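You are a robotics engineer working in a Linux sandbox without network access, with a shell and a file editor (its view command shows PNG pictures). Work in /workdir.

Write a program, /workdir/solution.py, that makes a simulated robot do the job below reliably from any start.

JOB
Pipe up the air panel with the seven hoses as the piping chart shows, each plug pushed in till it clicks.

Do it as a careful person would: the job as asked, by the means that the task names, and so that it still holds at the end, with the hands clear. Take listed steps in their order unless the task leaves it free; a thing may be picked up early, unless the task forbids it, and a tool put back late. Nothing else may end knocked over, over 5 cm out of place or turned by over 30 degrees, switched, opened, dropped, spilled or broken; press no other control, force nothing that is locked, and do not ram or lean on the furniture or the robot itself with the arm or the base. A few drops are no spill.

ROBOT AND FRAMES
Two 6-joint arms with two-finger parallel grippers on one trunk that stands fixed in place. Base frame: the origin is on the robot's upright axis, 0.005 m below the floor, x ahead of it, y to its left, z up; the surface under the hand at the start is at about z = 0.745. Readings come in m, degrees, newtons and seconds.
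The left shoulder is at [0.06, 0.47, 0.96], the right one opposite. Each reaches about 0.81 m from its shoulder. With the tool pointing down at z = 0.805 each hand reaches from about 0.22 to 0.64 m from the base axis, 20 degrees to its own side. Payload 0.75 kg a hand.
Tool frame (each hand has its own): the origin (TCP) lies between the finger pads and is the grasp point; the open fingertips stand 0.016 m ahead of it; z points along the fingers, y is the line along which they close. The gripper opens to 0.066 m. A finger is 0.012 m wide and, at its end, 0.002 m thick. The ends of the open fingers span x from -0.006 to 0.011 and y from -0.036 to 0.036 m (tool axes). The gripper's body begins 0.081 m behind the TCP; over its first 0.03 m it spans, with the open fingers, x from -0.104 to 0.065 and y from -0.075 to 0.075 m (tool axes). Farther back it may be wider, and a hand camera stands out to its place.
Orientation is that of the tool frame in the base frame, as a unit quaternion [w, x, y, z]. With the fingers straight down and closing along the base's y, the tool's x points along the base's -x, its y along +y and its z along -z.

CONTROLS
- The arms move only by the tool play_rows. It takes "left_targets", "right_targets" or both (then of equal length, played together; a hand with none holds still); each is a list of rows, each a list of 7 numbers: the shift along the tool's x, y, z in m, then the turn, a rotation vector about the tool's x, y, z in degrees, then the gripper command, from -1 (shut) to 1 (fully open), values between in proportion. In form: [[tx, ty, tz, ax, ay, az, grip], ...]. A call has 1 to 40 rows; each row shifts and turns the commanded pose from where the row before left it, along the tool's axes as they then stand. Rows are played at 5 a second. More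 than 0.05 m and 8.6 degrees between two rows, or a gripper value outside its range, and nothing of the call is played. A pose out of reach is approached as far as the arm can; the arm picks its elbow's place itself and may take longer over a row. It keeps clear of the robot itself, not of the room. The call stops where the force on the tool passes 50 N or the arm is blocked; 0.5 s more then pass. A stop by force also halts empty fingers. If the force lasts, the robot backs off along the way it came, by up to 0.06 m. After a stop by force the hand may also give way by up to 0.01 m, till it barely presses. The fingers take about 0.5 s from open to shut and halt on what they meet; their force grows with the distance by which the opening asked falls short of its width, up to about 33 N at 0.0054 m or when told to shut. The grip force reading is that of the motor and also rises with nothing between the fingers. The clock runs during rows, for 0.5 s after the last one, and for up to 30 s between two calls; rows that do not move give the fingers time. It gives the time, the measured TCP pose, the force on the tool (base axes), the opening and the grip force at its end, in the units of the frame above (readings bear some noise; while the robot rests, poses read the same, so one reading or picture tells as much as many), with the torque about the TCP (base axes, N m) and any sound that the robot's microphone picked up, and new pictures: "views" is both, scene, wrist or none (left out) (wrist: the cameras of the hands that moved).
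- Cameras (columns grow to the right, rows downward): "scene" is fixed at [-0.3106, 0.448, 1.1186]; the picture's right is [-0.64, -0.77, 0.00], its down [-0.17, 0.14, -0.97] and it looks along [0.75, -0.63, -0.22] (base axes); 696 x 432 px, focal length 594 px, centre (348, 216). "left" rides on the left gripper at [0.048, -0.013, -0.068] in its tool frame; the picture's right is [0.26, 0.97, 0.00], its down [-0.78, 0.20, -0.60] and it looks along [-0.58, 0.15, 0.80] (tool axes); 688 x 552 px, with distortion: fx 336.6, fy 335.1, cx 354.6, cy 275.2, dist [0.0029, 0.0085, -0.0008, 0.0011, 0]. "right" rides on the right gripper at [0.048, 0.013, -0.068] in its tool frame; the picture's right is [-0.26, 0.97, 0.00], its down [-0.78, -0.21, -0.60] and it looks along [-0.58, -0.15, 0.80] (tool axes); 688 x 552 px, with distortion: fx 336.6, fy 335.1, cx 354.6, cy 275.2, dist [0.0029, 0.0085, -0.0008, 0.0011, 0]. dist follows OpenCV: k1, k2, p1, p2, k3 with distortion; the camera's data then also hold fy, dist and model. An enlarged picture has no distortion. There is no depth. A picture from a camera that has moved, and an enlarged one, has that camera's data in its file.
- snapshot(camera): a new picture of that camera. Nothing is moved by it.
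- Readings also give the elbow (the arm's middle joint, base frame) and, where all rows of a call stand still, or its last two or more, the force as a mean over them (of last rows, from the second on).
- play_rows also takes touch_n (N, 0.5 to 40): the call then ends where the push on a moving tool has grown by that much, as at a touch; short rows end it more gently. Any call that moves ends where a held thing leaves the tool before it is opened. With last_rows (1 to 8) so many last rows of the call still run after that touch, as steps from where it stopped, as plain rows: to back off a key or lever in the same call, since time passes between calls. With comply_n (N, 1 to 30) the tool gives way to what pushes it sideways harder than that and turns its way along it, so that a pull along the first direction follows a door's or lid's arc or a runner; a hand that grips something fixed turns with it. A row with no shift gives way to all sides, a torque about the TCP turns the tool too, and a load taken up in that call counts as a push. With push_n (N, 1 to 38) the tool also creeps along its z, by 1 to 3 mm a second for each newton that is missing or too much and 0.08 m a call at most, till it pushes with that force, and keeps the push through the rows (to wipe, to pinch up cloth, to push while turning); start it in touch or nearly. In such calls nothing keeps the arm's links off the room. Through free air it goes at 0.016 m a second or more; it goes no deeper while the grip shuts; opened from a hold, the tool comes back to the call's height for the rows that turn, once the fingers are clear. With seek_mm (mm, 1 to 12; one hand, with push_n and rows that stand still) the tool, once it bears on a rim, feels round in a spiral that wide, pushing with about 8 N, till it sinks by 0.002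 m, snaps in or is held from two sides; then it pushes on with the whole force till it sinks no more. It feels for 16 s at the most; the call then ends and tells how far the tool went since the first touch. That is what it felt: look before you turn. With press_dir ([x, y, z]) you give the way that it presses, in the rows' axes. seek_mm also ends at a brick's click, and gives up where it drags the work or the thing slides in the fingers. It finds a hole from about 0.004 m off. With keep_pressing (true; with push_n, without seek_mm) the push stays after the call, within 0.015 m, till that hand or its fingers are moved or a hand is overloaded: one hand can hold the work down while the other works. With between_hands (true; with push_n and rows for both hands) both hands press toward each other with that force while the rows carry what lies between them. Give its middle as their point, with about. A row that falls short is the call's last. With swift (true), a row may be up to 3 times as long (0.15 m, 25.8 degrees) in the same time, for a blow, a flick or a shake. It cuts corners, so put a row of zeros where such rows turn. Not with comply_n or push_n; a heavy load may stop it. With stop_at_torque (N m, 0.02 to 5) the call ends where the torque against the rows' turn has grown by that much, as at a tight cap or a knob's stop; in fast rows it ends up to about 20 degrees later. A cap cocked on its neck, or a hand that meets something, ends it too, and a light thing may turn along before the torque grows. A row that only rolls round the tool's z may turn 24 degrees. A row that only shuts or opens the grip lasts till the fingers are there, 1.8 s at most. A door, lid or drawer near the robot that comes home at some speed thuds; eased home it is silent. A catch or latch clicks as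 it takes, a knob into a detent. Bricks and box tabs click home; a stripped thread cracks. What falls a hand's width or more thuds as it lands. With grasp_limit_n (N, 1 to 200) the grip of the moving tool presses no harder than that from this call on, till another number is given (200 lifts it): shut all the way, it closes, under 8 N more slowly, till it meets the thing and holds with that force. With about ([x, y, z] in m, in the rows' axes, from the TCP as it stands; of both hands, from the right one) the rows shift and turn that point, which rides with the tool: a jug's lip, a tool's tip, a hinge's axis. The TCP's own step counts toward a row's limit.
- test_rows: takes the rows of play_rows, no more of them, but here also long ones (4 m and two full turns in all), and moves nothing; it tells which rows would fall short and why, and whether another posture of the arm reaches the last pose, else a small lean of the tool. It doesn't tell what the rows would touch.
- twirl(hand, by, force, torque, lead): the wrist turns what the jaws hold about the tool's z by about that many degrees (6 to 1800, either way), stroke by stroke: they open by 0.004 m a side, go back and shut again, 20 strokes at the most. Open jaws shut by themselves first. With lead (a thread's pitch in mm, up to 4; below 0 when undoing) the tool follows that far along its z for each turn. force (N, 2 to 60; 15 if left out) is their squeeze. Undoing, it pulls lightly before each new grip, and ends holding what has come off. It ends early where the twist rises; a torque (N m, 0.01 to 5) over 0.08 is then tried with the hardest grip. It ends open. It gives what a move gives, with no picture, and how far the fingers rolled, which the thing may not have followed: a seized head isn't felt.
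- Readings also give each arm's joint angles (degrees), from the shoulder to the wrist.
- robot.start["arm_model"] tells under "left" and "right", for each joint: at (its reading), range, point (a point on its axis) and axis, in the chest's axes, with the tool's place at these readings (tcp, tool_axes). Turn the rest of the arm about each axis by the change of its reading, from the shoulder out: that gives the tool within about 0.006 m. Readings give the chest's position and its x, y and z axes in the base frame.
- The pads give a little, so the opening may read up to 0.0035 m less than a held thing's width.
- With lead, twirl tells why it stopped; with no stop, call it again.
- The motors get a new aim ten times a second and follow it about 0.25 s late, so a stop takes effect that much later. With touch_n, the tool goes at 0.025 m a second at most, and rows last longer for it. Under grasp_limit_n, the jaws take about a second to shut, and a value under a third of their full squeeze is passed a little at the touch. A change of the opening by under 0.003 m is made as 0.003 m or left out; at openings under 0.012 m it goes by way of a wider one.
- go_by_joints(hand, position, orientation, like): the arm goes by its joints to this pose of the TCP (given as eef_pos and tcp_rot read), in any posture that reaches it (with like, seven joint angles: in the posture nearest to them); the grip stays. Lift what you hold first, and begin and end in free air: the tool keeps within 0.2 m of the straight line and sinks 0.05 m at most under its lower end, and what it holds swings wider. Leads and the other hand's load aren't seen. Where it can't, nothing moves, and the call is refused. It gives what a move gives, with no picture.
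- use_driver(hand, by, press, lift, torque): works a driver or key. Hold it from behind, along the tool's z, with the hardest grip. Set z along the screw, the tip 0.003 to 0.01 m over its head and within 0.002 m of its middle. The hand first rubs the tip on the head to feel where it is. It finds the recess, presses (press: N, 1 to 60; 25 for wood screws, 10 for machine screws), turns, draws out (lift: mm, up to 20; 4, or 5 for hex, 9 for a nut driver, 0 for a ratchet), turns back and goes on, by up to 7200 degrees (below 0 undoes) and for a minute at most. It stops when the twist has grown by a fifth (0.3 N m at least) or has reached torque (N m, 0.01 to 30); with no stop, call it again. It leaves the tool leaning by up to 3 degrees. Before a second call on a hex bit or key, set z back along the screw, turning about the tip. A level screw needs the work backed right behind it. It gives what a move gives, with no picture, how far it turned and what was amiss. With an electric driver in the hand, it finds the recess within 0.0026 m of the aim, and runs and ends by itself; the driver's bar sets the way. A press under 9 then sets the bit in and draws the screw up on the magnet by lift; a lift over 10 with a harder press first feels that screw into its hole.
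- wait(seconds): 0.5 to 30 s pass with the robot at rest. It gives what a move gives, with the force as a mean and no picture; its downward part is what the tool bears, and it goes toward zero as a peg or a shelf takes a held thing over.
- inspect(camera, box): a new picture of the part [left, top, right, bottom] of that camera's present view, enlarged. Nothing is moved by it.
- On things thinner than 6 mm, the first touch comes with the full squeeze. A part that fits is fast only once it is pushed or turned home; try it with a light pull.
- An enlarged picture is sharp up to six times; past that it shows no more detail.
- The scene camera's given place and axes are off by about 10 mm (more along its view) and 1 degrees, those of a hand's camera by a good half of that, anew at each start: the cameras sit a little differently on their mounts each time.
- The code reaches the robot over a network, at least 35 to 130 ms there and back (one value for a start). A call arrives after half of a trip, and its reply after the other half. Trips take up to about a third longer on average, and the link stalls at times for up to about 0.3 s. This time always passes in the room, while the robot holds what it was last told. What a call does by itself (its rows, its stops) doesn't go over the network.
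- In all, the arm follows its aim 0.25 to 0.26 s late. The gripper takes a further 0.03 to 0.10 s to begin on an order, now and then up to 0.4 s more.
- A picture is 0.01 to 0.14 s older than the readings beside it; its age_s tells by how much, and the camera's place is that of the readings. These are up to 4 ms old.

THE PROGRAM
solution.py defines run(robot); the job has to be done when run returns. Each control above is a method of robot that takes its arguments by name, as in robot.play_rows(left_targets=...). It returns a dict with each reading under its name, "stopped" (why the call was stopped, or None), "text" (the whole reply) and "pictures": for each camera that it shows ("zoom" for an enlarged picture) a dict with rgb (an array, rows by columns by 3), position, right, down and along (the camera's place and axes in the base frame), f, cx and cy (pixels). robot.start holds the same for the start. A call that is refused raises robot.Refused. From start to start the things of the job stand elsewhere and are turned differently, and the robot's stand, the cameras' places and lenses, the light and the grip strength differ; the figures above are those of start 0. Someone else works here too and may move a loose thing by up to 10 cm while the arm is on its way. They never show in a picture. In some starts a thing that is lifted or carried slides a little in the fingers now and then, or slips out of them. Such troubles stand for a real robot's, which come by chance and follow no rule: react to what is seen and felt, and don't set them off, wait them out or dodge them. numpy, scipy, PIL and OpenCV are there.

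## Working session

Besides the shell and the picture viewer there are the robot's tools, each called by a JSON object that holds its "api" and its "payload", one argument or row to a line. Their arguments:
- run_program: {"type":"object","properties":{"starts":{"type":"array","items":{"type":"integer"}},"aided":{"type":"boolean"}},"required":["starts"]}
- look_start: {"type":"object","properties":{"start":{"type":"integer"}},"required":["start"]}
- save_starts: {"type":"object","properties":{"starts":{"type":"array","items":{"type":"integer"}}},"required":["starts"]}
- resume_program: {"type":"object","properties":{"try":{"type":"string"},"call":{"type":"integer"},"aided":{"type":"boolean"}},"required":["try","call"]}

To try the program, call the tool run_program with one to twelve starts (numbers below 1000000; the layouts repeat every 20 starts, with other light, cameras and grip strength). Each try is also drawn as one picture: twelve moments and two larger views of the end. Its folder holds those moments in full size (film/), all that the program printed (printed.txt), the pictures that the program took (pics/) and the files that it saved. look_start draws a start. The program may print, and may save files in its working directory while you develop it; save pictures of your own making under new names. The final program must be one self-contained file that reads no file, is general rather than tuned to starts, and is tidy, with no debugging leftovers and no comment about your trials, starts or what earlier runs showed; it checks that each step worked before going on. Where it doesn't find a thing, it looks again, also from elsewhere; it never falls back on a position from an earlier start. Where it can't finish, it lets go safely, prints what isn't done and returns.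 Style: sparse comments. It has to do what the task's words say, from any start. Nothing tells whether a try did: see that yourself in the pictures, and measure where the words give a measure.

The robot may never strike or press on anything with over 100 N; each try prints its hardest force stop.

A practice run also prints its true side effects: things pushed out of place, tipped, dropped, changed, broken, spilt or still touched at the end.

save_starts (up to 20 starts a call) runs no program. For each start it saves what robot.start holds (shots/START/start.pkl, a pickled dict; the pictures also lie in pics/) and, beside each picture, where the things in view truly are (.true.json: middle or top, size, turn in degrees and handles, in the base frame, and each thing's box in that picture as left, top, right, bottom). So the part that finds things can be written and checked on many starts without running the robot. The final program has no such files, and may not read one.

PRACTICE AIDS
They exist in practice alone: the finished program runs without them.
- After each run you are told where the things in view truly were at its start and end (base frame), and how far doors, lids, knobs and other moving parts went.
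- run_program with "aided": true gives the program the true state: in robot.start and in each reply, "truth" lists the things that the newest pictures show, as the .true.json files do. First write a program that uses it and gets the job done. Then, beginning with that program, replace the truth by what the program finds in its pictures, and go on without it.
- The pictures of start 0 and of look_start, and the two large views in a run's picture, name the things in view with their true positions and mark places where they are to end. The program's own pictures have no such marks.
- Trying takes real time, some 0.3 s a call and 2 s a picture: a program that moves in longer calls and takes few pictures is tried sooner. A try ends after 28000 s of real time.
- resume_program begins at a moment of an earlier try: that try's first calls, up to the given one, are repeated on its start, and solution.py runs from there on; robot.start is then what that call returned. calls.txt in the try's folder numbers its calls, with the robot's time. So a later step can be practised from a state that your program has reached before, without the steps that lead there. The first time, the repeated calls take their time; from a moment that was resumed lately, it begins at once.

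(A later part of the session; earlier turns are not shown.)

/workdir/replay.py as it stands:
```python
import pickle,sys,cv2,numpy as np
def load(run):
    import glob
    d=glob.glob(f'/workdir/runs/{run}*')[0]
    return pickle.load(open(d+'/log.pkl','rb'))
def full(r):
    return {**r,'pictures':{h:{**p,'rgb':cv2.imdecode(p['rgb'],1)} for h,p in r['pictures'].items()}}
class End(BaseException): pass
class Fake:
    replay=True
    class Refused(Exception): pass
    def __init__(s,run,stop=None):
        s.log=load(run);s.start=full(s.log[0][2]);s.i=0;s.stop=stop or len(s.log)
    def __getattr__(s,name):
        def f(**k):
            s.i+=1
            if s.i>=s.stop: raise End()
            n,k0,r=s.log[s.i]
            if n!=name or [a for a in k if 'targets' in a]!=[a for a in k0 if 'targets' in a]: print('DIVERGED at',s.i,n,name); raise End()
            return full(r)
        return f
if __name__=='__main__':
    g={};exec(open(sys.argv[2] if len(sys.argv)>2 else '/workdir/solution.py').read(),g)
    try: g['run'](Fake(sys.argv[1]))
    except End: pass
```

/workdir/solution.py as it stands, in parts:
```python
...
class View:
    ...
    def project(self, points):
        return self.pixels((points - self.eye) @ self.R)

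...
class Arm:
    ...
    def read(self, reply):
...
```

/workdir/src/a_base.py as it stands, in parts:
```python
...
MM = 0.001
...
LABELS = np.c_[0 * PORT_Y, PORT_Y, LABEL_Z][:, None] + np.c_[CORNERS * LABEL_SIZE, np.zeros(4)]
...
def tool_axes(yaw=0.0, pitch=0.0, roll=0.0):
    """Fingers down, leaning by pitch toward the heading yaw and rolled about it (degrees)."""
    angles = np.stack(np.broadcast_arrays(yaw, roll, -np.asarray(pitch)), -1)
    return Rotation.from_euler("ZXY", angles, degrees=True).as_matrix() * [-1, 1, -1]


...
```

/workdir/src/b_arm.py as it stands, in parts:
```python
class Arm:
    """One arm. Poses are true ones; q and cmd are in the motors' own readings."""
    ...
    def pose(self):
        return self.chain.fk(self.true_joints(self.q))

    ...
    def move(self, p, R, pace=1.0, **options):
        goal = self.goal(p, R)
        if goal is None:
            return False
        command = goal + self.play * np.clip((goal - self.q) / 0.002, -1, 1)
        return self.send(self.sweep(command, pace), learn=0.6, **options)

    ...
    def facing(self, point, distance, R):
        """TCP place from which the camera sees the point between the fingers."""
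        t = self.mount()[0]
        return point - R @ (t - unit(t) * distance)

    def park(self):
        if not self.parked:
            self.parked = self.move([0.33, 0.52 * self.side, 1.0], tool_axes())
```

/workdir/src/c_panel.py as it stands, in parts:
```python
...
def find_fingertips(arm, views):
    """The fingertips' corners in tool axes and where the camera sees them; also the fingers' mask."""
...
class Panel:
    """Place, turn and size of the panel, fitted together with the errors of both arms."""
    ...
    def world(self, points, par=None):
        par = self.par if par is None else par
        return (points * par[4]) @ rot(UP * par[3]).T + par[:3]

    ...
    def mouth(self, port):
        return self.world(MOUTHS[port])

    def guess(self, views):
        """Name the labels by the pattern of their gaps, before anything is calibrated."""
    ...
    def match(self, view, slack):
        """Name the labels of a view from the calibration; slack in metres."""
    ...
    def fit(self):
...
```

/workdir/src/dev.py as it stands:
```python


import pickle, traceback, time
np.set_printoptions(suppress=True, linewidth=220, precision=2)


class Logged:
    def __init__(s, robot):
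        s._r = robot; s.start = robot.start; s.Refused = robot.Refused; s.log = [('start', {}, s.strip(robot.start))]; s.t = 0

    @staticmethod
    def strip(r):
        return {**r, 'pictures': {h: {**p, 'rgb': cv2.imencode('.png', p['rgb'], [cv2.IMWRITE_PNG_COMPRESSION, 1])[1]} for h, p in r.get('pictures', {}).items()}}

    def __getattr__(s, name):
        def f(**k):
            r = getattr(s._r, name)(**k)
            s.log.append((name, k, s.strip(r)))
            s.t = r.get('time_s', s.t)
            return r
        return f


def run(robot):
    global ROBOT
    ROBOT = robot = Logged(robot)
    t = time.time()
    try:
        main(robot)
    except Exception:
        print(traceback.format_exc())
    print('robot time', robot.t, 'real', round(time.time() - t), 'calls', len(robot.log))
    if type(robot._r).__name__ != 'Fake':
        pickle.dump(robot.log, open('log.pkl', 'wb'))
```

```bash
cd /workdir; cat > src/e_cal.py <<'E'


STATIONS = [0.63, 0.49, 0.35, 0.21, 0.07, -0.07, -0.21, -0.35, -0.49, -0.63]


def overlook(arms, stations, x=0.42):
    """Pictures of the table from over these values of y."""
    views = {}
    for arm in sorted(arms, key=lambda a: a.parked):
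        R = tool_axes(0, -16, -9 * arm.side)
        own = sorted((y for y in stations if y * arm.side > 0), key=abs)
        if own and abs(arm.pose()[0][1]) > abs(np.mean(own)):
            own.reverse()
        for y in own:
            if abs(y) < 0.3:
                arm.other.park()
            arm.grip = 1.0
            if arm.move(arm.facing(np.array([x, y, 0.74]), 0.32, R), R, views="wrist"):
                views[y] = arm.view()
    return views


def calibrate(arms, panel):
    """Find the panel, then look at its labels from many sides to learn the arms' errors."""
    for x in (0.42, 0.39, 0.45):
        survey = overlook(arms, STATIONS[1:-1], x)
        if panel.guess(survey.values()):
            break
    else:
        return None
    panel.views += [view for view in survey.values() if view not in panel.views]
    slants = [(35, 0, 0, 0.2), (-35, 5, 10, 0.14), (0, -20, -10, 0.13), (50, 0, -15, 0.17), (-40, 5, -20, 0.2),
              (0, 15, -10, 0.25)]
    for arm in sorted(arms, key=lambda a: a.parked):
        arm.other.park()
        own = [i for i in range(14) if panel.mouth(i)[1] * arm.side > -0.05][::arm.side]
        plan = [(own[k * len(own) // 6], *slant) for k, slant in enumerate(slants)]
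        plan += [(i, 0, 15, -np.clip(30 - 90 * panel.mouth(i)[1] * arm.side, 0, 30), 0.135) for i in own[::-1]]
        for k, (i, yaw, pitch, roll, distance) in enumerate(plan):
            R = tool_axes(yaw * arm.side, pitch, roll * arm.side)
            target = panel.world(LABELS[i].mean(0)) - 0.02 * panel.inward
            if arm.move(arm.facing(target, distance, R), R, views="wrist"):
                panel.views.append(arm.view())
                panel.match(panel.views[-1], 14 * MM)
            if k in (1, 4):
                panel.fit()
        panel.tips[arm] = find_fingertips(arm, [v for v in panel.views if v.arm is arm])
    for slack in (8 * MM, 4 * MM):
        panel.fit()
        for view in panel.views:
            panel.match(view, slack)
    return survey if panel.fit() < 1.0 else None
E
cat > src/z_exp7.py <<'E'


def main(robot):
    arms = [Arm(robot, 'left'), Arm(robot, 'right')]
    arms[0].other, arms[1].other = arms[::-1]
    panel = Panel(arms)
    survey = calibrate(arms, panel)
    print(survey and list(survey), panel.par * [1000, 1000, 1000, 57.3, 100], panel.fit(), [len(v.ids) for v in panel.views], [t is not None for t in panel.tips.values()])
    for arm in arms: print(np.degrees(arm.par[:12]), arm.par[12:15] * 1000, np.degrees(arm.par[15:18]), arm.par[18])
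    print('table', panel.table)
    if -0.63 < panel.mouth(13)[1] - .1 < -.5: overlook(arms, [-.63])
    if panel.mouth(0)[1] + .1 > .5: overlook(arms, [.63])
E
cat src/a_base.py src/b_arm.py src/c_panel.py src/d_plug.py src/e_cal.py src/z_exp7.py src/dev.py > solution.py
```

```text
(no output)
```

{"api": "run_program", "payload": {
  "starts": [1,2,4,5]
}}

```text
start 1: the program ran to its end; ended at 75 s after 38 calls; force stops 0; side effects: none; picture: runs/012_start1/film.png
truly, at the start (base frame, m): blue hose middle [0.345, 0.159, 0.743]; blue plug middle [0.459, 0.11, 0.745], turned -112.0 degrees; blue plug middle [0.404, 0.063, 0.745], turned -144.0 degrees; blue hose middle [0.379, 0.302, 0.741]; blue plug middle [0.504, 0.323, 0.745], turned -97.0 degrees; blue plug middle [0.483, 0.291, 0.745], turned -71.0 degrees; yellow hose middle [0.426, 0.375, 0.741]; yellow plug middle [0.478, 0.436, 0.745], turned -63.0 degrees; yellow plug middle [0.524, 0.41, 0.745], turned -72.0 degrees; yellow hose middle [0.338, -0.062, 0.741]; yellow plug middle [0.448, -0.072, 0.745], turned -77.0 degrees; yellow plug middle [0.394, -0.057, 0.745], turned -77.0 degrees; yellow hose middle [0.441, 0.149, 0.741]; yellow plug middle [0.521, 0.198, 0.745], turned -72.0 degrees; yellow plug middle [0.536, 0.152, 0.745], turned -73.0 degrees; red hose middle [0.366, -0.133, 0.743]
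truly, at the end (base frame, m): blue hose middle [0.345, 0.159, 0.743]; blue plug middle [0.459, 0.11, 0.745], turned -112.0 degrees; blue plug middle [0.404, 0.063, 0.745], turned -144.0 degrees; blue hose middle [0.379, 0.302, 0.741]; blue plug middle [0.504, 0.323, 0.745], turned -97.0 degrees; blue plug middle [0.483, 0.291, 0.745], turned -71.0 degrees; yellow hose middle [0.426, 0.375, 0.741]; yellow plug middle [0.478, 0.436, 0.745], turned -63.0 degrees; yellow plug middle [0.524, 0.41, 0.745], turned -72.0 degrees; yellow hose middle [0.338, -0.062, 0.741]; yellow plug middle [0.448, -0.072, 0.745], turned -77.0 degrees; yellow plug middle [0.394, -0.057, 0.745], turned -77.0 degrees; yellow hose middle [0.441, 0.149, 0.741]; yellow plug middle [0.521, 0.198, 0.745], turned -72.0 degrees; yellow plug middle [0.536, 0.152, 0.745], turned -73.0 degrees; red hose middle [0.366, -0.133, 0.743]
[0.07, 0.21, 0.35, 0.49, -0.49, -0.35, -0.21, -0.07] [575.45 444.31 792.25   2.9  102.5 ] 0.4151385203569172 [8, 8, 6, 3, 6, 0, 1, 2, 2, 1, 5, 5, 4, 4, 3, 1, 2, 4, 2, 8, 4, 4, 3, 3, 3, 2, 2, 2, 2, 2, 2, 3, 2, 1] [True, True]
[ 0.03 -0.6  -1.18 -0.22  1.57 -0.44  0.   -0.01  0.27  0.22  0.1   0.37] [-4.87  0.94 -0.75] [-0.49 -0.34 -0.47] 0.1609294128276016
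[-0.37 -0.42 -1.45  0.71  1.32 -0.85 -0.   -0.06  0.41  0.02  0.01  0.03] [-0.72  1.13 -1.32] [ 0.32  0.   -0.18] 0.24493635876343522
table 0.7450011396128923
robot time 74.9 real 83 calls 39

start 2: the program ran to its end; ended at 76 s after 39 calls; force stops 0; side effects: none; picture: runs/012_start2/film.png
truly, at the start (base frame, m): blue hose middle [0.412, 0.1, 0.738]; blue plug middle [0.531, 0.097, 0.742], turned -103.0 degrees; blue plug middle [0.521, 0.051, 0.742], turned -103.0 degrees; blue hose middle [0.418, 0.239, 0.738]; blue plug middle [0.534, 0.273, 0.742], turned -75.0 degrees; blue plug middle [0.527, 0.25, 0.742], turned -58.0 degrees; yellow hose middle [0.428, 0.368, 0.738]; yellow plug middle [0.527, 0.361, 0.742], turned -82.0 degrees; yellow hose middle [0.315, -0.147, 0.738]; yellow plug middle [0.395, -0.107, 0.742], turned -79.0 degrees; yellow plug middle [0.411, -0.138, 0.742], turned -80.0 degrees; yellow hose middle [0.388, 0.166, 0.74]; yellow plug middle [0.496, 0.177, 0.742], turned -86.0 degrees; yellow plug middle [0.441, 0.085, 0.742], turned -124.0 degrees; red hose middle [0.34, -0.298, 0.738]; red plug middle [0.405, -0.206, 0.742], turned -62.0 degrees
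truly, at the end (base frame, m): blue hose middle [0.412, 0.1, 0.738]; blue plug middle [0.531, 0.097, 0.742], turned -103.0 degrees; blue plug middle [0.521, 0.051, 0.742], turned -103.0 degrees; blue hose middle [0.418, 0.239, 0.738]; blue plug middle [0.534, 0.273, 0.742], turned -75.0 degrees; blue plug middle [0.527, 0.25, 0.742], turned -58.0 degrees; yellow hose middle [0.428, 0.368, 0.738]; yellow plug middle [0.499, 0.436, 0.742], turned -68.0 degrees; yellow plug middle [0.527, 0.361, 0.742], turned -82.0 degrees; yellow hose middle [0.315, -0.147, 0.738]; yellow plug middle [0.395, -0.107, 0.742], turned -79.0 degrees; yellow plug middle [0.411, -0.138, 0.742], turned -80.0 degrees; yellow hose middle [0.388, 0.166, 0.74]; yellow plug middle [0.496, 0.177, 0.742], turned -86.0 degrees; yellow plug middle [0.441, 0.085, 0.742], turned -124.0 degrees; red hose middle [0.34, -0.298, 0.738]
[0.07, 0.21, 0.35, 0.49, -0.49, -0.35, -0.21, -0.07] [586.31 400.67 791.32   1.06 103.15] 0.45126333226285453 [8, 8, 5, 7, 2, 0, 1, 4, 1, 4, 6, 4, 3, 4, 4, 3, 2, 1, 1, 3, 2, 8, 6, 4, 4, 4, 3, 3, 2, 2, 2, 2, 3, 2, 1] [True, True]
[-0.48 -0.6  -2.27  0.92 -0.16  1.86 -0.   -0.05  0.66  0.32  0.2   0.49] [-6.99  1.01 -2.67] [-0.72  0.27  0.5 ] 0.20062380633061683
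[-1.6  -0.9  -2.48  4.25 -0.97 -0.39 -0.   -0.07  0.89  0.05  0.27  0.72] [-1.9  -2.5  -8.43] [ 0.33 -0.3  -0.2 ] 0.17140199006384108
table 0.7437647757863006
robot time 76.3 real 86 calls 40

start 4: the program ran to its end; ended at 80 s after 38 calls; force stops 0; side effects: none; picture: runs/012_start4/film.png
truly, at the start (base frame, m): blue hose middle [0.411, 0.066, 0.733]; blue plug middle [0.532, 0.099, 0.737], turned -84.0 degrees; blue plug middle [0.522, 0.029, 0.737], turned -97.0 degrees; blue hose middle [0.408, 0.184, 0.734]; blue plug middle [0.501, 0.257, 0.737], turned -64.0 degrees; blue plug middle [0.521, 0.214, 0.737], turned -66.0 degrees; yellow hose middle [0.445, 0.431, 0.733]; yellow plug middle [0.541, 0.452, 0.737], turned -111.0 degrees; yellow plug middle [0.508, 0.342, 0.737], turned -132.0 degrees; yellow hose middle [0.33, -0.158, 0.734]; yellow plug middle [0.395, -0.103, 0.737], turned -73.0 degrees; yellow plug middle [0.429, -0.139, 0.737], turned -67.0 degrees; yellow hose middle [0.388, 0.154, 0.736]; yellow plug middle [0.482, 0.17, 0.737], turned -92.0 degrees; yellow plug middle [0.474, 0.126, 0.737], turned -91.0 degrees; red hose middle [0.4, -0.211, 0.733]
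truly, at the end (base frame, m): blue hose middle [0.411, 0.066, 0.733]; blue hose middle [0.408, 0.184, 0.734]; yellow hose middle [0.445, 0.431, 0.733]; yellow plug middle [0.541, 0.452, 0.737], turned -111.0 degrees; yellow plug middle [0.508, 0.342, 0.737], turned -132.0 degrees; yellow hose middle [0.33, -0.158, 0.734]; yellow plug middle [0.395, -0.103, 0.737], turned -73.0 degrees; yellow plug middle [0.429, -0.139, 0.737], turned -67.0 degrees; yellow hose middle [0.388, 0.154, 0.736]; yellow plug middle [0.482, 0.17, 0.737], turned -92.0 degrees; yellow plug middle [0.474, 0.126, 0.737], turned -91.0 degrees; red hose middle [0.4, -0.211, 0.733]; red plug middle [0.498, -0.198, 0.737], turned -126.0 degrees; red plug middle [0.491, -0.269, 0.737], turned -114.0 degrees; green hose middle [0.402, -0.098, 0.733]; fittings carton middle [0.865, 0.485, 0.77], turned -96.0 degrees
[0.07, 0.21, 0.35, 0.49, -0.49, -0.35, -0.21, -0.07] [598.71 367.36 775.24  -1.74  99.44] 0.5309842689503748 [8, 8, 5, 5, 6, 2, 0, 1, 2, 4, 6, 6, 5, 3, 4, 3, 3, 1, 1, 1, 3, 2, 7, 3, 4, 3, 4, 2, 4, 2, 2, 2, 3, 2, 1] [True, True]
[-0.19  0.86 -1.07  0.62  1.86 -1.92 -0.   -0.08  0.14  1.04  0.13 -0.23] [ 0.68  4.62 -3.31] [ 0.09 -0.26  0.5 ] 0.1663491017177944
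[ 1.12  0.07 -0.79 -3.15  0.79 -1.54 -0.   -0.01  0.21  0.54  0.49  0.09] [-2.05 -2.1   4.06] [ 0.34 -0.1   0.54] 0.19575881851571103
table 0.7293972426389687
robot time 79.6 real 87 calls 39

start 5: the program ran to its end; ended at 79 s after 39 calls; force stops 0; side effects: none; picture: runs/012_start5/film.png
truly, at the start (base frame, m): blue hose middle [0.405, 0.012, 0.737]; blue plug middle [0.525, 0.051, 0.74], turned -80.0 degrees; blue plug middle [0.509, 0.025, 0.74], turned -68.0 degrees; blue hose middle [0.392, 0.293, 0.736]; blue plug middle [0.51, 0.286, 0.74], turned -105.0 degrees; blue plug middle [0.498, 0.239, 0.74], turned -105.0 degrees; yellow hose middle [0.268, 0.24, 0.737]; yellow plug middle [0.298, 0.336, 0.74], turned -56.0 degrees; yellow plug middle [0.381, 0.24, 0.74], turned -72.0 degrees; yellow hose middle [0.448, -0.17, 0.737]; yellow plug middle [0.521, -0.136, 0.74], turned -86.0 degrees; yellow plug middle [0.549, -0.161, 0.74], turned -76.0 degrees; yellow hose middle [0.324, 0.161, 0.737]; yellow plug middle [0.411, 0.176, 0.74], turned -103.0 degrees; yellow plug middle [0.411, 0.1, 0.74], turned -116.0 degrees; red hose middle [0.393, -0.305, 0.737]
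truly, at the end (base frame, m): blue hose middle [0.405, 0.012, 0.737]; blue plug middle [0.525, 0.051, 0.74], turned -80.0 degrees; blue plug middle [0.509, 0.025, 0.74], turned -68.0 degrees; blue hose middle [0.392, 0.293, 0.736]; blue plug middle [0.51, 0.286, 0.74], turned -105.0 degrees; blue plug middle [0.498, 0.239, 0.74], turned -105.0 degrees; yellow hose middle [0.268, 0.24, 0.737]; yellow plug middle [0.298, 0.336, 0.74], turned -56.0 degrees; yellow plug middle [0.381, 0.24, 0.74], turned -72.0 degrees; yellow hose middle [0.448, -0.17, 0.737]; yellow plug middle [0.521, -0.136, 0.74], turned -86.0 degrees; yellow plug middle [0.549, -0.161, 0.74], turned -76.0 degrees; yellow hose middle [0.324, 0.161, 0.737]; yellow plug middle [0.411, 0.176, 0.74], turned -103.0 degrees; yellow plug middle [0.411, 0.1, 0.74], turned -116.0 degrees; red hose middle [0.393, -0.305, 0.737]
[0.49, 0.35, 0.21, 0.07, -0.49, -0.35, -0.21, -0.07] [545.64 377.49 783.12   5.05  99.96] 0.5080689578543246 [5, 7, 9, 4, 6, 1, 0, 1, 2, 2, 5, 4, 4, 5, 3, 4, 4, 3, 2, 1, 3, 4, 3, 8, 7, 5, 3, 4, 4, 3, 3, 3, 3, 3, 2, 2] [True, True]
[-1.12 -0.69 -0.52  2.26 -0.27  3.66  0.   -0.03  0.37  0.54  0.15 -0.11] [-8.9   2.41 12.8 ] [-0.1  -0.67 -0.28] 0.12510195088340179
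[ 0.34  0.22 -3.12 -0.63 -0.22 -0.52 -0.   -0.05  0.74  0.89 -0.   -0.18] [ 3.8   0.95 -3.18] [ 0.14  0.43 -0.99] 0.2069709216740039
table 0.7370357933853982
robot time 79.2 real 86 calls 40
```

{"api": "run_program", "payload": {
  "starts": [0,3,6,7,8,9,10,11]
}}

```text
start 0: the program ran to its end; ended at 79 s after 39 calls; force stops 0; side effects: none; picture: runs/013_start0/film.png
truly, at the start (base frame, m): blue hose middle [0.36, -0.168, 0.748]; blue plug middle [0.478, -0.146, 0.752], turned -102.0 degrees; blue plug middle [0.469, -0.238, 0.752], turned -118.0 degrees; blue hose middle [0.314, 0.054, 0.748]; blue plug middle [0.406, 0.137, 0.752], turned -82.0 degrees; blue plug middle [0.442, -0.013, 0.752], turned -110.0 degrees; yellow hose middle [0.392, 0.091, 0.748]; yellow plug middle [0.489, 0.085, 0.752], turned -104.0 degrees; yellow plug middle [0.473, 0.059, 0.752], turned -96.0 degrees; yellow hose middle [0.378, -0.426, 0.75]; yellow plug middle [0.477, -0.399, 0.752], turned -85.0 degrees; yellow plug middle [0.451, -0.426, 0.752], turned -79.0 degrees; yellow hose middle [0.361, -0.089, 0.748]; yellow plug middle [0.43, -0.04, 0.752], turned -76.0 degrees; yellow plug middle [0.459, -0.069, 0.752], turned -68.0 degrees; red hose middle [0.33, -0.517, 0.748]
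truly, at the end (base frame, m): blue hose middle [0.36, -0.168, 0.748]; blue plug middle [0.478, -0.146, 0.752], turned -102.0 degrees; blue plug middle [0.469, -0.238, 0.752], turned -118.0 degrees; blue hose middle [0.314, 0.054, 0.748]; blue plug middle [0.406, 0.137, 0.752], turned -82.0 degrees; blue plug middle [0.442, -0.013, 0.752], turned -110.0 degrees; yellow hose middle [0.392, 0.091, 0.748]; yellow plug middle [0.489, 0.085, 0.752], turned -104.0 degrees; yellow plug middle [0.473, 0.059, 0.752], turned -96.0 degrees; yellow hose middle [0.378, -0.426, 0.75]; yellow plug middle [0.477, -0.399, 0.752], turned -85.0 degrees; yellow plug middle [0.451, -0.426, 0.752], turned -79.0 degrees; yellow hose middle [0.361, -0.089, 0.748]; yellow plug middle [0.43, -0.04, 0.752], turned -76.0 degrees; yellow plug middle [0.459, -0.069, 0.752], turned -68.0 degrees; red hose middle [0.33, -0.517, 0.748]
[0.07, 0.21, 0.35, 0.49, -0.49, -0.35, -0.21, -0.07] [527.95 156.43 796.08  -1.26 104.1 ] 0.4342842343283293 [6, 5, 7, 6, 3, 0, 0, 2, 2, 3, 2, 7, 5, 3, 4, 3, 3, 3, 3, 2, 3, 3, 2, 1, 1, 2, 3, 5, 5, 5, 5, 5, 5, 4, 2] [True, True]
[ 0.23  0.75 -3.03  1.59 -1.66 -1.2   0.   -0.16  0.95 -0.07  0.06 -0.25] [-8.87 -2.76  7.53] [-0.09  0.54  0.25] 0.22828079009980376
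[-1.41 -1.27  0.3   1.53  2.04 -3.45  0.    0.05  0.11  0.05 -0.08  0.15] [ 2.56  0.9  -2.38] [0.48 0.05 0.7 ] 0.12721147468424873
table 0.7480894230838336
robot time 79.1 real 91 calls 40

start 3: the program ran to its end; ended at 77 s after 38 calls; force stops 0; side effects: none; picture: runs/013_start3/film.png
truly, at the start (base frame, m): blue hose middle [0.344, -0.193, 0.739]; blue plug middle [0.445, -0.136, 0.743], turned -77.0 degrees; blue plug middle [0.472, -0.214, 0.743], turned -92.0 degrees; blue hose middle [0.388, -0.038, 0.74]; blue plug middle [0.351, 0.071, 0.743], turned 1.0 degrees; blue plug middle [0.443, 0.085, 0.743], turned -15.0 degrees; yellow hose middle [0.303, 0.21, 0.739]; yellow plug middle [0.404, 0.224, 0.743], turned -94.0 degrees; yellow plug middle [0.379, 0.158, 0.743], turned -104.0 degrees; yellow hose middle [0.324, -0.347, 0.741]; yellow plug middle [0.411, -0.295, 0.743], turned -70.0 degrees; yellow plug middle [0.415, -0.368, 0.743], turned -84.0 degrees; yellow hose middle [0.414, -0.038, 0.739]; yellow plug middle [0.495, -0.021, 0.743], turned -88.0 degrees; yellow plug middle [0.511, -0.059, 0.743], turned -102.0 degrees; red hose middle [0.351, -0.417, 0.739]
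truly, at the end (base frame, m): blue hose middle [0.344, -0.193, 0.739]; blue plug middle [0.445, -0.136, 0.743], turned -77.0 degrees; blue plug middle [0.472, -0.214, 0.743], turned -92.0 degrees; blue hose middle [0.388, -0.038, 0.74]; blue plug middle [0.351, 0.071, 0.743], turned 1.0 degrees; blue plug middle [0.443, 0.085, 0.743], turned -15.0 degrees; yellow hose middle [0.324, -0.347, 0.741]; yellow plug middle [0.411, -0.295, 0.743], turned -70.0 degrees; yellow plug middle [0.415, -0.368, 0.743], turned -84.0 degrees; yellow hose middle [0.414, -0.038, 0.739]; yellow plug middle [0.495, -0.021, 0.743], turned -88.0 degrees; yellow plug middle [0.511, -0.059, 0.743], turned -102.0 degrees; red hose middle [0.351, -0.417, 0.739]; red plug middle [0.455, -0.392, 0.743], turned -93.0 degrees; red plug middle [0.447, -0.467, 0.743], turned -102.0 degrees; green hose middle [0.41, -0.302, 0.739]
[0.07, 0.21, 0.35, 0.49, -0.49, -0.35, -0.21, -0.07] [583.74 209.69 783.09   1.59 103.85] 0.4530781453444989 [7, 5, 7, 8, 3, 1, 0, 2, 1, 4, 6, 4, 4, 3, 5, 3, 3, 2, 3, 3, 2, 1, 1, 2, 3, 6, 5, 4, 4, 5, 3, 4, 3, 2] [True, True]
[ 0.62  1.53 -3.2  -1.33 -2.11  1.24 -0.   -0.14  0.71  0.25  0.14 -0.5 ] [ 3.76 -0.47  0.37] [ 0.09 -0.29  0.12] 0.13431333925086913
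[-1.   -0.52 -0.36  2.05 -2.28  0.27 -0.    0.    0.29  0.09  0.16  0.13] [-6.35  0.47  2.03] [ 0.48 -0.24 -0.24] 0.082782539677113
table 0.7352168422750897
robot time 76.9 real 87 calls 39

start 6: the program ran to its end; ended at 75 s after 38 calls; force stops 0; side effects: none; picture: runs/013_start6/film.png
truly, at the start (base frame, m): blue hose middle [0.277, -0.221, 0.746]; blue plug middle [0.384, -0.193, 0.748], turned -95.0 degrees; blue plug middle [0.401, -0.238, 0.748], turned -86.0 degrees; blue hose middle [0.318, 0.042, 0.745]; blue plug middle [0.416, 0.014, 0.748], turned -73.0 degrees; blue plug middle [0.436, 0.038, 0.748], turned -107.0 degrees; yellow hose middle [0.327, 0.177, 0.745]; yellow plug middle [0.422, 0.166, 0.748], turned -124.0 degrees; yellow plug middle [0.388, 0.097, 0.748], turned -120.0 degrees; yellow hose middle [0.28, -0.374, 0.746]; yellow plug middle [0.388, -0.358, 0.748], turned -91.0 degrees; yellow plug middle [0.347, -0.43, 0.748], turned -102.0 degrees; yellow hose middle [0.313, -0.15, 0.746]; yellow plug middle [0.389, -0.086, 0.748], turned -60.0 degrees; yellow plug middle [0.4, -0.132, 0.748], turned -62.0 degrees; red hose middle [0.323, -0.413, 0.744]
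truly, at the end (base frame, m): blue hose middle [0.277, -0.221, 0.746]; blue plug middle [0.384, -0.193, 0.748], turned -95.0 degrees; blue plug middle [0.401, -0.238, 0.748], turned -86.0 degrees; blue hose middle [0.318, 0.042, 0.745]; blue plug middle [0.416, 0.014, 0.748], turned -73.0 degrees; blue plug middle [0.436, 0.038, 0.748], turned -107.0 degrees; yellow hose middle [0.327, 0.177, 0.745]; yellow plug middle [0.422, 0.166, 0.748], turned -124.0 degrees; yellow plug middle [0.388, 0.097, 0.748], turned -120.0 degrees; yellow hose middle [0.28, -0.374, 0.746]; yellow plug middle [0.388, -0.358, 0.748], turned -91.0 degrees; yellow plug middle [0.347, -0.43, 0.748], turned -102.0 degrees; yellow hose middle [0.313, -0.15, 0.746]; yellow plug middle [0.389, -0.086, 0.748], turned -60.0 degrees; yellow plug middle [0.4, -0.132, 0.748], turned -62.0 degrees; red hose middle [0.323, -0.413, 0.744]
[0.07, 0.21, 0.35, 0.49, -0.49, -0.35, -0.21, -0.07] [540.09 113.47 787.85  -4.52 102.84] 0.40158695581650916 [5, 5, 5, 6, 1, 0, 0, 3, 2, 3, 2, 8, 5, 4, 3, 3, 3, 2, 3, 2, 1, 2, 3, 2, 1, 1, 3, 3, 5, 4, 4, 4, 5, 4, 2] [True, True]
[ 1.31  0.76 -1.73 -3.51 -1.86 -0.11 -0.   -0.05  0.45 -0.6   0.09 -0.32] [ 0.27  2.71 -2.31] [-0.57 -0.18 -0.55] 0.16863164470959097
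[-0.21 -0.28  0.47  0.32 -0.34 -2.17  0.    0.02 -0.12 -0.36 -0.54 -0.05] [ 6.99 -0.96 -7.04] [ 0.64 -0.61 -0.28] 0.12285375550953388
table 0.7404410986224025
robot time 75.2 real 87 calls 39

start 7: the program ran to its end; ended at 79 s after 39 calls; force stops 0; side effects: none; picture: runs/013_start7/film.png
truly, at the start (base frame, m): blue hose middle [0.366, -0.113, 0.735]; blue plug middle [0.484, -0.111, 0.739], turned -101.0 degrees; blue plug middle [0.475, -0.158, 0.739], turned -101.0 degrees; blue hose middle [0.266, -0.062, 0.735]; blue plug middle [0.358, 0.005, 0.739], turned -82.0 degrees; blue plug middle [0.398, -0.079, 0.739], turned -85.0 degrees; yellow hose middle [0.425, 0.247, 0.735]; yellow plug middle [0.521, 0.269, 0.739], turned -78.0 degrees; yellow plug middle [0.509, 0.223, 0.739], turned -88.0 degrees; yellow hose middle [0.331, -0.353, 0.735]; yellow plug middle [0.405, -0.309, 0.739], turned -79.0 degrees; yellow plug middle [0.428, -0.344, 0.739], turned -80.0 degrees; yellow hose middle [0.432, 0.023, 0.735]; yellow plug middle [0.529, -0.023, 0.739], turned -128.0 degrees; yellow plug middle [0.459, -0.048, 0.739], turned -102.0 degrees; red hose middle [0.454, -0.543, 0.735]
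truly, at the end (base frame, m): blue plug middle [0.358, 0.005, 0.739], turned -82.0 degrees; yellow hose middle [0.425, 0.247, 0.735]; yellow plug middle [0.521, 0.269, 0.739], turned -78.0 degrees; yellow plug middle [0.509, 0.223, 0.739], turned -88.0 degrees; yellow hose middle [0.331, -0.353, 0.735]; yellow plug middle [0.405, -0.309, 0.739], turned -79.0 degrees; yellow hose middle [0.432, 0.023, 0.735]; yellow plug middle [0.529, -0.023, 0.739], turned -128.0 degrees; yellow plug middle [0.459, -0.048, 0.739], turned -102.0 degrees; red hose middle [0.454, -0.543, 0.735]; red plug middle [0.546, -0.495, 0.739], turned -51.0 degrees; green plug middle [0.537, -0.319, 0.739], turned -85.0 degrees; fittings carton middle [0.823, 0.334, 0.774], turned -93.0 degrees; piping chart middle [0.79, -0.032, 0.869], turned -83.0 degrees; swatch pad middle [0.503, -0.989, 0.741], turned -5.0 degrees
[0.07, 0.21, 0.35, 0.49, -0.49, -0.35, -0.21, -0.07] [566.67 212.39 776.22   1.89 101.12] 0.49246325540936275 [4, 6, 7, 8, 3, 0, 0, 2, 2, 5, 3, 7, 6, 4, 4, 5, 3, 3, 2, 3, 3, 2, 1, 1, 3, 3, 6, 4, 4, 4, 3, 3, 4, 3, 2] [True, True]
[-0.36  1.39 -2.25 -0.39  0.01 -0.39 -0.   -0.13  0.57 -0.11  0.42 -0.28] [  6.46   4.6  -11.38] [-0.4  -0.11 -0.07] 0.17852351444558515
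[ 0.18  0.09 -1.44  0.25 -1.85 -1.67 -0.   -0.01  0.44  0.54 -0.3   0.36] [-5.41 -4.59 -0.07] [0.11 0.22 0.05] 0.13293752072692167
table 0.7296100329513144
robot time 78.5 real 86 calls 40

start 8: the program ran to its end; ended at 79 s after 38 calls; force stops 0; side effects: none; picture: runs/013_start8/film.png
truly, at the start (base frame, m): blue hose middle [0.394, 0.066, 0.747]; blue plug middle [0.467, -0.019, 0.75], turned -118.0 degrees; blue plug middle [0.515, 0.069, 0.75], turned -91.0 degrees; blue hose middle [0.351, 0.11, 0.749]; blue plug middle [0.354, 0.217, 0.75], turned -24.0 degrees; blue plug middle [0.405, 0.225, 0.75], turned -17.0 degrees; yellow hose middle [0.39, 0.369, 0.747]; yellow plug middle [0.492, 0.347, 0.75], turned -106.0 degrees; yellow plug middle [0.429, 0.285, 0.75], turned -131.0 degrees; yellow hose middle [0.339, -0.199, 0.747]; yellow plug middle [0.423, -0.192, 0.75], turned -95.0 degrees; yellow plug middle [0.429, -0.242, 0.75], turned -104.0 degrees; yellow hose middle [0.428, 0.154, 0.747]; yellow plug middle [0.53, 0.164, 0.75], turned -97.0 degrees; yellow plug middle [0.497, 0.117, 0.75], turned -130.0 degrees; red hose middle [0.346, -0.359, 0.746]
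truly, at the end (base frame, m): blue hose middle [0.394, 0.066, 0.747]; blue plug middle [0.467, -0.019, 0.75], turned -118.0 degrees; blue hose middle [0.351, 0.11, 0.749]; yellow hose middle [0.39, 0.369, 0.747]; yellow plug middle [0.492, 0.347, 0.75], turned -106.0 degrees; yellow plug middle [0.429, 0.285, 0.75], turned -131.0 degrees; yellow hose middle [0.339, -0.199, 0.747]; yellow plug middle [0.429, -0.242, 0.75], turned -104.0 degrees; yellow plug middle [0.53, 0.164, 0.75], turned -97.0 degrees; red hose middle [0.346, -0.359, 0.746]; red plug middle [0.382, -0.264, 0.75], turned -42.0 degrees; red plug middle [0.451, -0.314, 0.75], turned -58.0 degrees; green hose middle [0.351, -0.091, 0.746]; green plug middle [0.402, -0.025, 0.75], turned -73.0 degrees; fittings carton middle [0.811, 0.502, 0.796], turned -91.0 degrees; piping chart middle [0.813, 0.088, 0.887], turned -85.0 degrees
[0.07, 0.21, 0.35, 0.49, -0.49, -0.35, -0.21, -0.07] [561.97 358.34 793.06   2.53  99.18] 0.4306394940966679 [8, 8, 4, 6, 1, 0, 1, 3, 2, 2, 6, 4, 6, 4, 4, 5, 4, 2, 1, 2, 3, 2, 7, 5, 4, 4, 3, 4, 3, 3, 2, 2, 3, 2, 1] [True, True]
[ 0.65  0.02 -1.8  -0.41 -0.92 -1.37  0.   -0.07  0.55  0.28  0.23 -0.03] [ -2.11  -2.16 -11.18] [0.13 0.04 0.01] 0.14467892288832718
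[-1.45  0.   -2.59  1.99  2.21  0.23  0.   -0.08  0.76  0.35 -0.29 -0.22] [ 1.13 10.81 -4.27] [ 0.48 -0.58 -0.2 ] 0.2067445171248372
table 0.7473384383217883
robot time 78.9 real 89 calls 39

start 9: the program ran to its end; ended at 82 s after 39 calls; force stops 0; side effects: none; picture: runs/013_start9/film.png
truly, at the start (base frame, m): blue hose middle [0.379, 0.189, 0.739]; blue plug middle [0.505, 0.217, 0.743], turned -85.0 degrees; blue plug middle [0.484, 0.159, 0.743], turned -97.0 degrees; blue hose middle [0.279, 0.32, 0.739]; blue plug middle [0.39, 0.356, 0.743], turned -80.0 degrees; blue plug middle [0.399, 0.31, 0.743], turned -83.0 degrees; yellow hose middle [0.378, 0.353, 0.739]; yellow plug middle [0.438, 0.426, 0.743], turned -54.0 degrees; yellow plug middle [0.466, 0.387, 0.743], turned -54.0 degrees; yellow hose middle [0.435, -0.017, 0.739]; yellow plug middle [0.527, -0.06, 0.743], turned -118.0 degrees; yellow plug middle [0.471, -0.1, 0.743], turned -141.0 degrees; yellow hose middle [0.412, 0.274, 0.739]; yellow plug middle [0.501, 0.336, 0.743], turned -64.0 degrees; yellow plug middle [0.5, 0.238, 0.743], turned -88.0 degrees; red hose middle [0.311, -0.171, 0.74]
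truly, at the end (base frame, m): blue hose middle [0.379, 0.189, 0.739]; blue plug middle [0.505, 0.217, 0.743], turned -85.0 degrees; blue plug middle [0.484, 0.159, 0.743], turned -97.0 degrees; blue hose middle [0.279, 0.32, 0.739]; blue plug middle [0.39, 0.356, 0.743], turned -80.0 degrees; blue plug middle [0.399, 0.31, 0.743], turned -83.0 degrees; yellow hose middle [0.378, 0.353, 0.739]; yellow plug middle [0.438, 0.426, 0.743], turned -54.0 degrees; yellow plug middle [0.466, 0.387, 0.743], turned -54.0 degrees; yellow hose middle [0.435, -0.017, 0.739]; yellow plug middle [0.527, -0.06, 0.743], turned -118.0 degrees; yellow plug middle [0.471, -0.1, 0.743], turned -141.0 degrees; yellow hose middle [0.412, 0.274, 0.739]; yellow plug middle [0.501, 0.336, 0.743], turned -64.0 degrees; yellow plug middle [0.5, 0.238, 0.743], turned -88.0 degrees; red hose middle [0.311, -0.171, 0.74]
[0.49, 0.35, 0.21, 0.07, -0.49, -0.35, -0.21, -0.07] [532.1  480.18 788.94   7.38 102.47] 0.5441983423753521 [4, 7, 7, 7, 5, 0, 1, 2, 1, 3, 4, 5, 5, 5, 4, 3, 1, 1, 5, 2, 8, 5, 5, 3, 4, 3, 2, 2, 2, 2, 2, 3, 3, 2, 1] [True, True]
[-0.77 -1.11 -0.49  1.26 -1.24 -2.44  0.   -0.02  0.4   0.3   0.36  1.11] [-5.74 -1.71 -0.13] [-0.31 -0.34 -0.2 ] 0.15987596389555145
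[-0.83  0.3  -3.2   2.27 -0.21  0.26  0.   -0.09  0.69  0.05 -0.24  0.04] [-1.   -5.99  3.97] [-0.09 -0.25  0.05] 0.2464241572361337
table 0.741703242629818
robot time 81.9 real 89 calls 40

start 10: the program ran to its end; ended at 70 s after 37 calls; force stops 0; side effects: none; picture: runs/013_start10/film.png
truly, at the start (base frame, m): blue hose middle [0.41, -0.075, 0.75]; blue plug middle [0.522, -0.112, 0.754], turned -120.0 degrees; blue plug middle [0.499, -0.153, 0.754], turned -119.0 degrees; blue hose middle [0.393, 0.093, 0.752]; blue plug middle [0.463, 0.045, 0.754], turned -130.0 degrees; blue plug middle [0.523, 0.067, 0.754], turned -95.0 degrees; yellow hose middle [0.437, 0.17, 0.75]; yellow plug middle [0.537, 0.219, 0.754], turned -84.0 degrees; yellow plug middle [0.512, 0.105, 0.754], turned -100.0 degrees; yellow hose middle [0.412, -0.32, 0.75]; yellow plug middle [0.511, -0.326, 0.754], turned -103.0 degrees; yellow plug middle [0.486, -0.366, 0.754], turned -101.0 degrees; yellow hose middle [0.376, -0.066, 0.752]; yellow plug middle [0.479, -0.063, 0.754], turned -88.0 degrees; yellow plug middle [0.449, -0.101, 0.754], turned -91.0 degrees; red hose middle [0.422, -0.508, 0.75]
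truly, at the end (base frame, m): blue hose middle [0.41, -0.075, 0.75]; blue plug middle [0.522, -0.112, 0.754], turned -120.0 degrees; blue plug middle [0.499, -0.153, 0.754], turned -119.0 degrees; blue hose middle [0.393, 0.093, 0.752]; blue plug middle [0.463, 0.045, 0.754], turned -130.0 degrees; blue plug middle [0.523, 0.067, 0.754], turned -95.0 degrees; yellow hose middle [0.437, 0.17, 0.75]; yellow plug middle [0.537, 0.219, 0.754], turned -84.0 degrees; yellow plug middle [0.512, 0.105, 0.754], turned -100.0 degrees; yellow hose middle [0.412, -0.32, 0.75]; yellow plug middle [0.511, -0.326, 0.754], turned -103.0 degrees; yellow plug middle [0.486, -0.366, 0.754], turned -101.0 degrees; yellow hose middle [0.376, -0.066, 0.752]; yellow plug middle [0.479, -0.063, 0.754], turned -88.0 degrees; yellow plug middle [0.449, -0.101, 0.754], turned -91.0 degrees; red hose middle [0.422, -0.508, 0.75]
[0.07, 0.21, 0.35, 0.49, -0.49, -0.35, -0.21, -0.07] [588.44 189.39 790.71   0.75 100.35] 0.44681135749252254 [6, 5, 7, 8, 3, 0, 0, 2, 1, 4, 2, 8, 5, 5, 4, 5, 3, 3, 2, 3, 3, 2, 1, 1, 2, 3, 4, 4, 4, 4, 5, 4, 2] [True, True]
[-0.18  1.57 -2.06  0.5   0.69  0.99 -0.   -0.11  0.36 -0.19 -0.02 -0.23] [  1.23  -5.28 -14.72] [ 0.39  0.51 -0.1 ] 0.16106456457653953
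[ 0.58  0.03 -0.35 -1.58 -0.6   0.34 -0.   -0.    0.19  0.02 -0.11  0.11] [-3.34  0.69  1.21] [ 0.26 -0.    0.93] 0.12295274182290916
table 0.7444432417774127
robot time 70.0 real 79 calls 38

start 11: the program ran to its end; ended at 77 s after 38 calls; force stops 0; side effects: none; picture: runs/013_start11/film.png
truly, at the start (base frame, m): blue hose middle [0.373, -0.055, 0.742]; blue plug middle [0.488, -0.066, 0.745], turned -104.0 degrees; blue plug middle [0.477, -0.112, 0.745], turned -105.0 degrees; blue hose middle [0.408, 0.159, 0.741]; blue plug middle [0.519, 0.152, 0.745], turned -119.0 degrees; blue plug middle [0.519, 0.112, 0.745], turned -98.0 degrees; yellow hose middle [0.395, 0.305, 0.741]; yellow plug middle [0.487, 0.305, 0.745], turned -126.0 degrees; yellow plug middle [0.459, 0.223, 0.745], turned -129.0 degrees; yellow hose middle [0.346, -0.163, 0.742]; yellow plug middle [0.418, -0.189, 0.745], turned -152.0 degrees; yellow plug middle [0.406, -0.25, 0.745], turned -143.0 degrees; yellow hose middle [0.415, -0.031, 0.741]; yellow plug middle [0.457, 0.049, 0.745], turned -51.0 degrees; yellow plug middle [0.52, -0.015, 0.745], turned -84.0 degrees; red hose middle [0.436, -0.336, 0.741]
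truly, at the end (base frame, m): blue hose middle [0.373, -0.055, 0.742]; blue hose middle [0.408, 0.159, 0.741]; blue plug middle [0.519, 0.152, 0.745], turned -119.0 degrees; blue plug middle [0.519, 0.112, 0.745], turned -98.0 degrees; yellow hose middle [0.395, 0.305, 0.741]; yellow plug middle [0.487, 0.305, 0.745], turned -126.0 degrees; yellow plug middle [0.459, 0.223, 0.745], turned -129.0 degrees; yellow hose middle [0.346, -0.163, 0.742]; yellow plug middle [0.406, -0.25, 0.745], turned -143.0 degrees; red hose middle [0.436, -0.336, 0.741]; red plug middle [0.507, -0.256, 0.745], turned -94.0 degrees; red plug middle [0.534, -0.364, 0.745], turned -115.0 degrees; green hose middle [0.437, -0.134, 0.741]; green plug middle [0.515, -0.193, 0.745], turned -124.0 degrees; fittings carton middle [0.806, 0.376, 0.778], turned -90.0 degrees
[0.07, 0.21, 0.35, 0.49, -0.49, -0.35, -0.21, -0.07] [554.85 226.57 788.06   4.08  97.67] 0.3969065218733647 [8, 5, 3, 6, 8, 1, 0, 1, 2, 3, 7, 4, 6, 5, 5, 3, 4, 2, 4, 3, 3, 1, 1, 2, 4, 6, 5, 5, 3, 3, 3, 3, 3, 2, 1] [True, True]
[ 0.15  0.36 -2.05 -0.09  0.61  1.18 -0.   -0.1   0.53 -0.5   0.42  0.02] [-1.13  4.39  7.34] [ 0.02 -0.14 -0.32] 0.15996856262731568
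[ 0.52 -0.88 -0.86 -1.43  1.19  0.5  -0.    0.04  0.22 -0.42  0.14  0.24] [-0.16  3.25  5.92] [-0.18 -0.34  0.42] 0.1552031728329906
table 0.7430355657114198
robot time 76.5 real 85 calls 39
```

```bash
cd /workdir; cp solution.py old/cal_solution.py; cat > mkstate.py <<'E'
import sys,glob,pickle,time,numpy as np
from replay import *
g={};exec(open('/workdir/old/cal_solution.py').read(),g)
for d in sys.argv[1:]:
    name=d.split('/')[-1]; s=name.split('start')[1]
    f=Fake(name+'/../'+name); t=time.time()
    arms=[g['Arm'](f,'left'),g['Arm'](f,'right')]; arms[0].other,arms[1].other=arms[::-1]
    panel=g['Panel'](arms); sv=g['calibrate'](arms,panel)
    try:
        if -0.63 < panel.mouth(13)[1] - .1 < -.5: sv.update(g['overlook'](arms, [-.63]))
        if panel.mouth(0)[1] + .1 > .5: sv.update(g['overlook'](arms, [.63]))
    except End: print('end')
    out=dict(par=panel.par,apar=[a.par for a in arms],blind=[a.blind for a in arms],start={**f.start},
      views={y:dict(arm=arms.index(v.arm),q=v.q,opening=v.opening,pic=dict(rgb=v.rgb,f=v.focal[0],fy=v.focal[1],cx=v.centre[0],cy=v.centre[1],dist=v.dist)) for y,v in sv.items()})
    pickle.dump(out,open(f'/workdir/states/{s}.pkl','wb')); print(s,round(time.time()-t,1),len(sv))
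E
mkdir -p states; python mkstate.py runs/012_* & python mkstate.py runs/013_*; wait
cat > off.py <<'E'
import pickle,numpy as np,cv2,time,sys
np.set_printoptions(suppress=True,precision=3,linewidth=200)
def source(*names):
    g={}
    for n in names: exec(compile(open(f'/workdir/src/{n}.py').read(),n,'exec'),g)
    return g
class R_: pass
def state(g,s):
    d=pickle.load(open(f'/workdir/states/{s}.pkl','rb')); r=R_(); r.start=d['start']
    arms=[g['Arm'](r,'left'),g['Arm'](r,'right')]; arms[0].other,arms[1].other=arms[::-1]
    for a,p,b in zip(arms,d['apar'],d['blind']): a.par,a.blind=p,b
    panel=g['Panel'](arms); panel.par=d['par']; views={}
    for y,v in d['views'].items():
        a=arms[v['arm']]; a.q,a.opening=v['q'],v['opening']; views[y]=g['View'](v['pic'],a)
    return arms,panel,views
E
cat > /tmp/t.py <<'E'
import sys; sys.path.insert(0,'/workdir')
from off import *
g=source('a_base','b_arm','c_panel','d_plug','e_cal')
ims=[]
for s in map(int,sys.argv[1:]):
    arms,panel,views=state(g,s)
    X,Y=np.meshgrid(np.arange(-.42,.04,.001),np.arange(.3,-.95,-.001),indexing='ij')
    P=np.stack([X,Y,0*X+g['TABLE_Z']*panel.scale+.004],-1)@g['rot'](g['UP']*panel.par[3]).T+panel.par[:3]
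    best=np.full(X.shape,9.);im=np.zeros(X.shape+(3,),np.uint8)
    for v in views.values():
        uv=v.project(P).astype(np.float32)
        ok=cv2.remap(np.uint8(~v.arm.blind),uv,None,cv2.INTER_NEAREST)>0
        c=np.where(ok,np.abs(P[...,1]-v.eye[1]),9)
        r=cv2.remap(v.rgb,uv,None,cv2.INTER_LINEAR); im[c<best]=r[c<best]; best=np.minimum(best,c)
    ims.append(im[::-1,:,::-1])
cv2.imwrite('/tmp/m.png',np.vstack(ims))
E
python /tmp/t.py 6 9 10
```

```text
1 17.0 9
2 13.5 9
4 10.7 8
5 12.7 8
0 11.2 9
10 7.8 9
11 7.0 8
3 15.3 9
6 11.0 8
7 5.7 9
8 4.6 8
9 4.8 9
```

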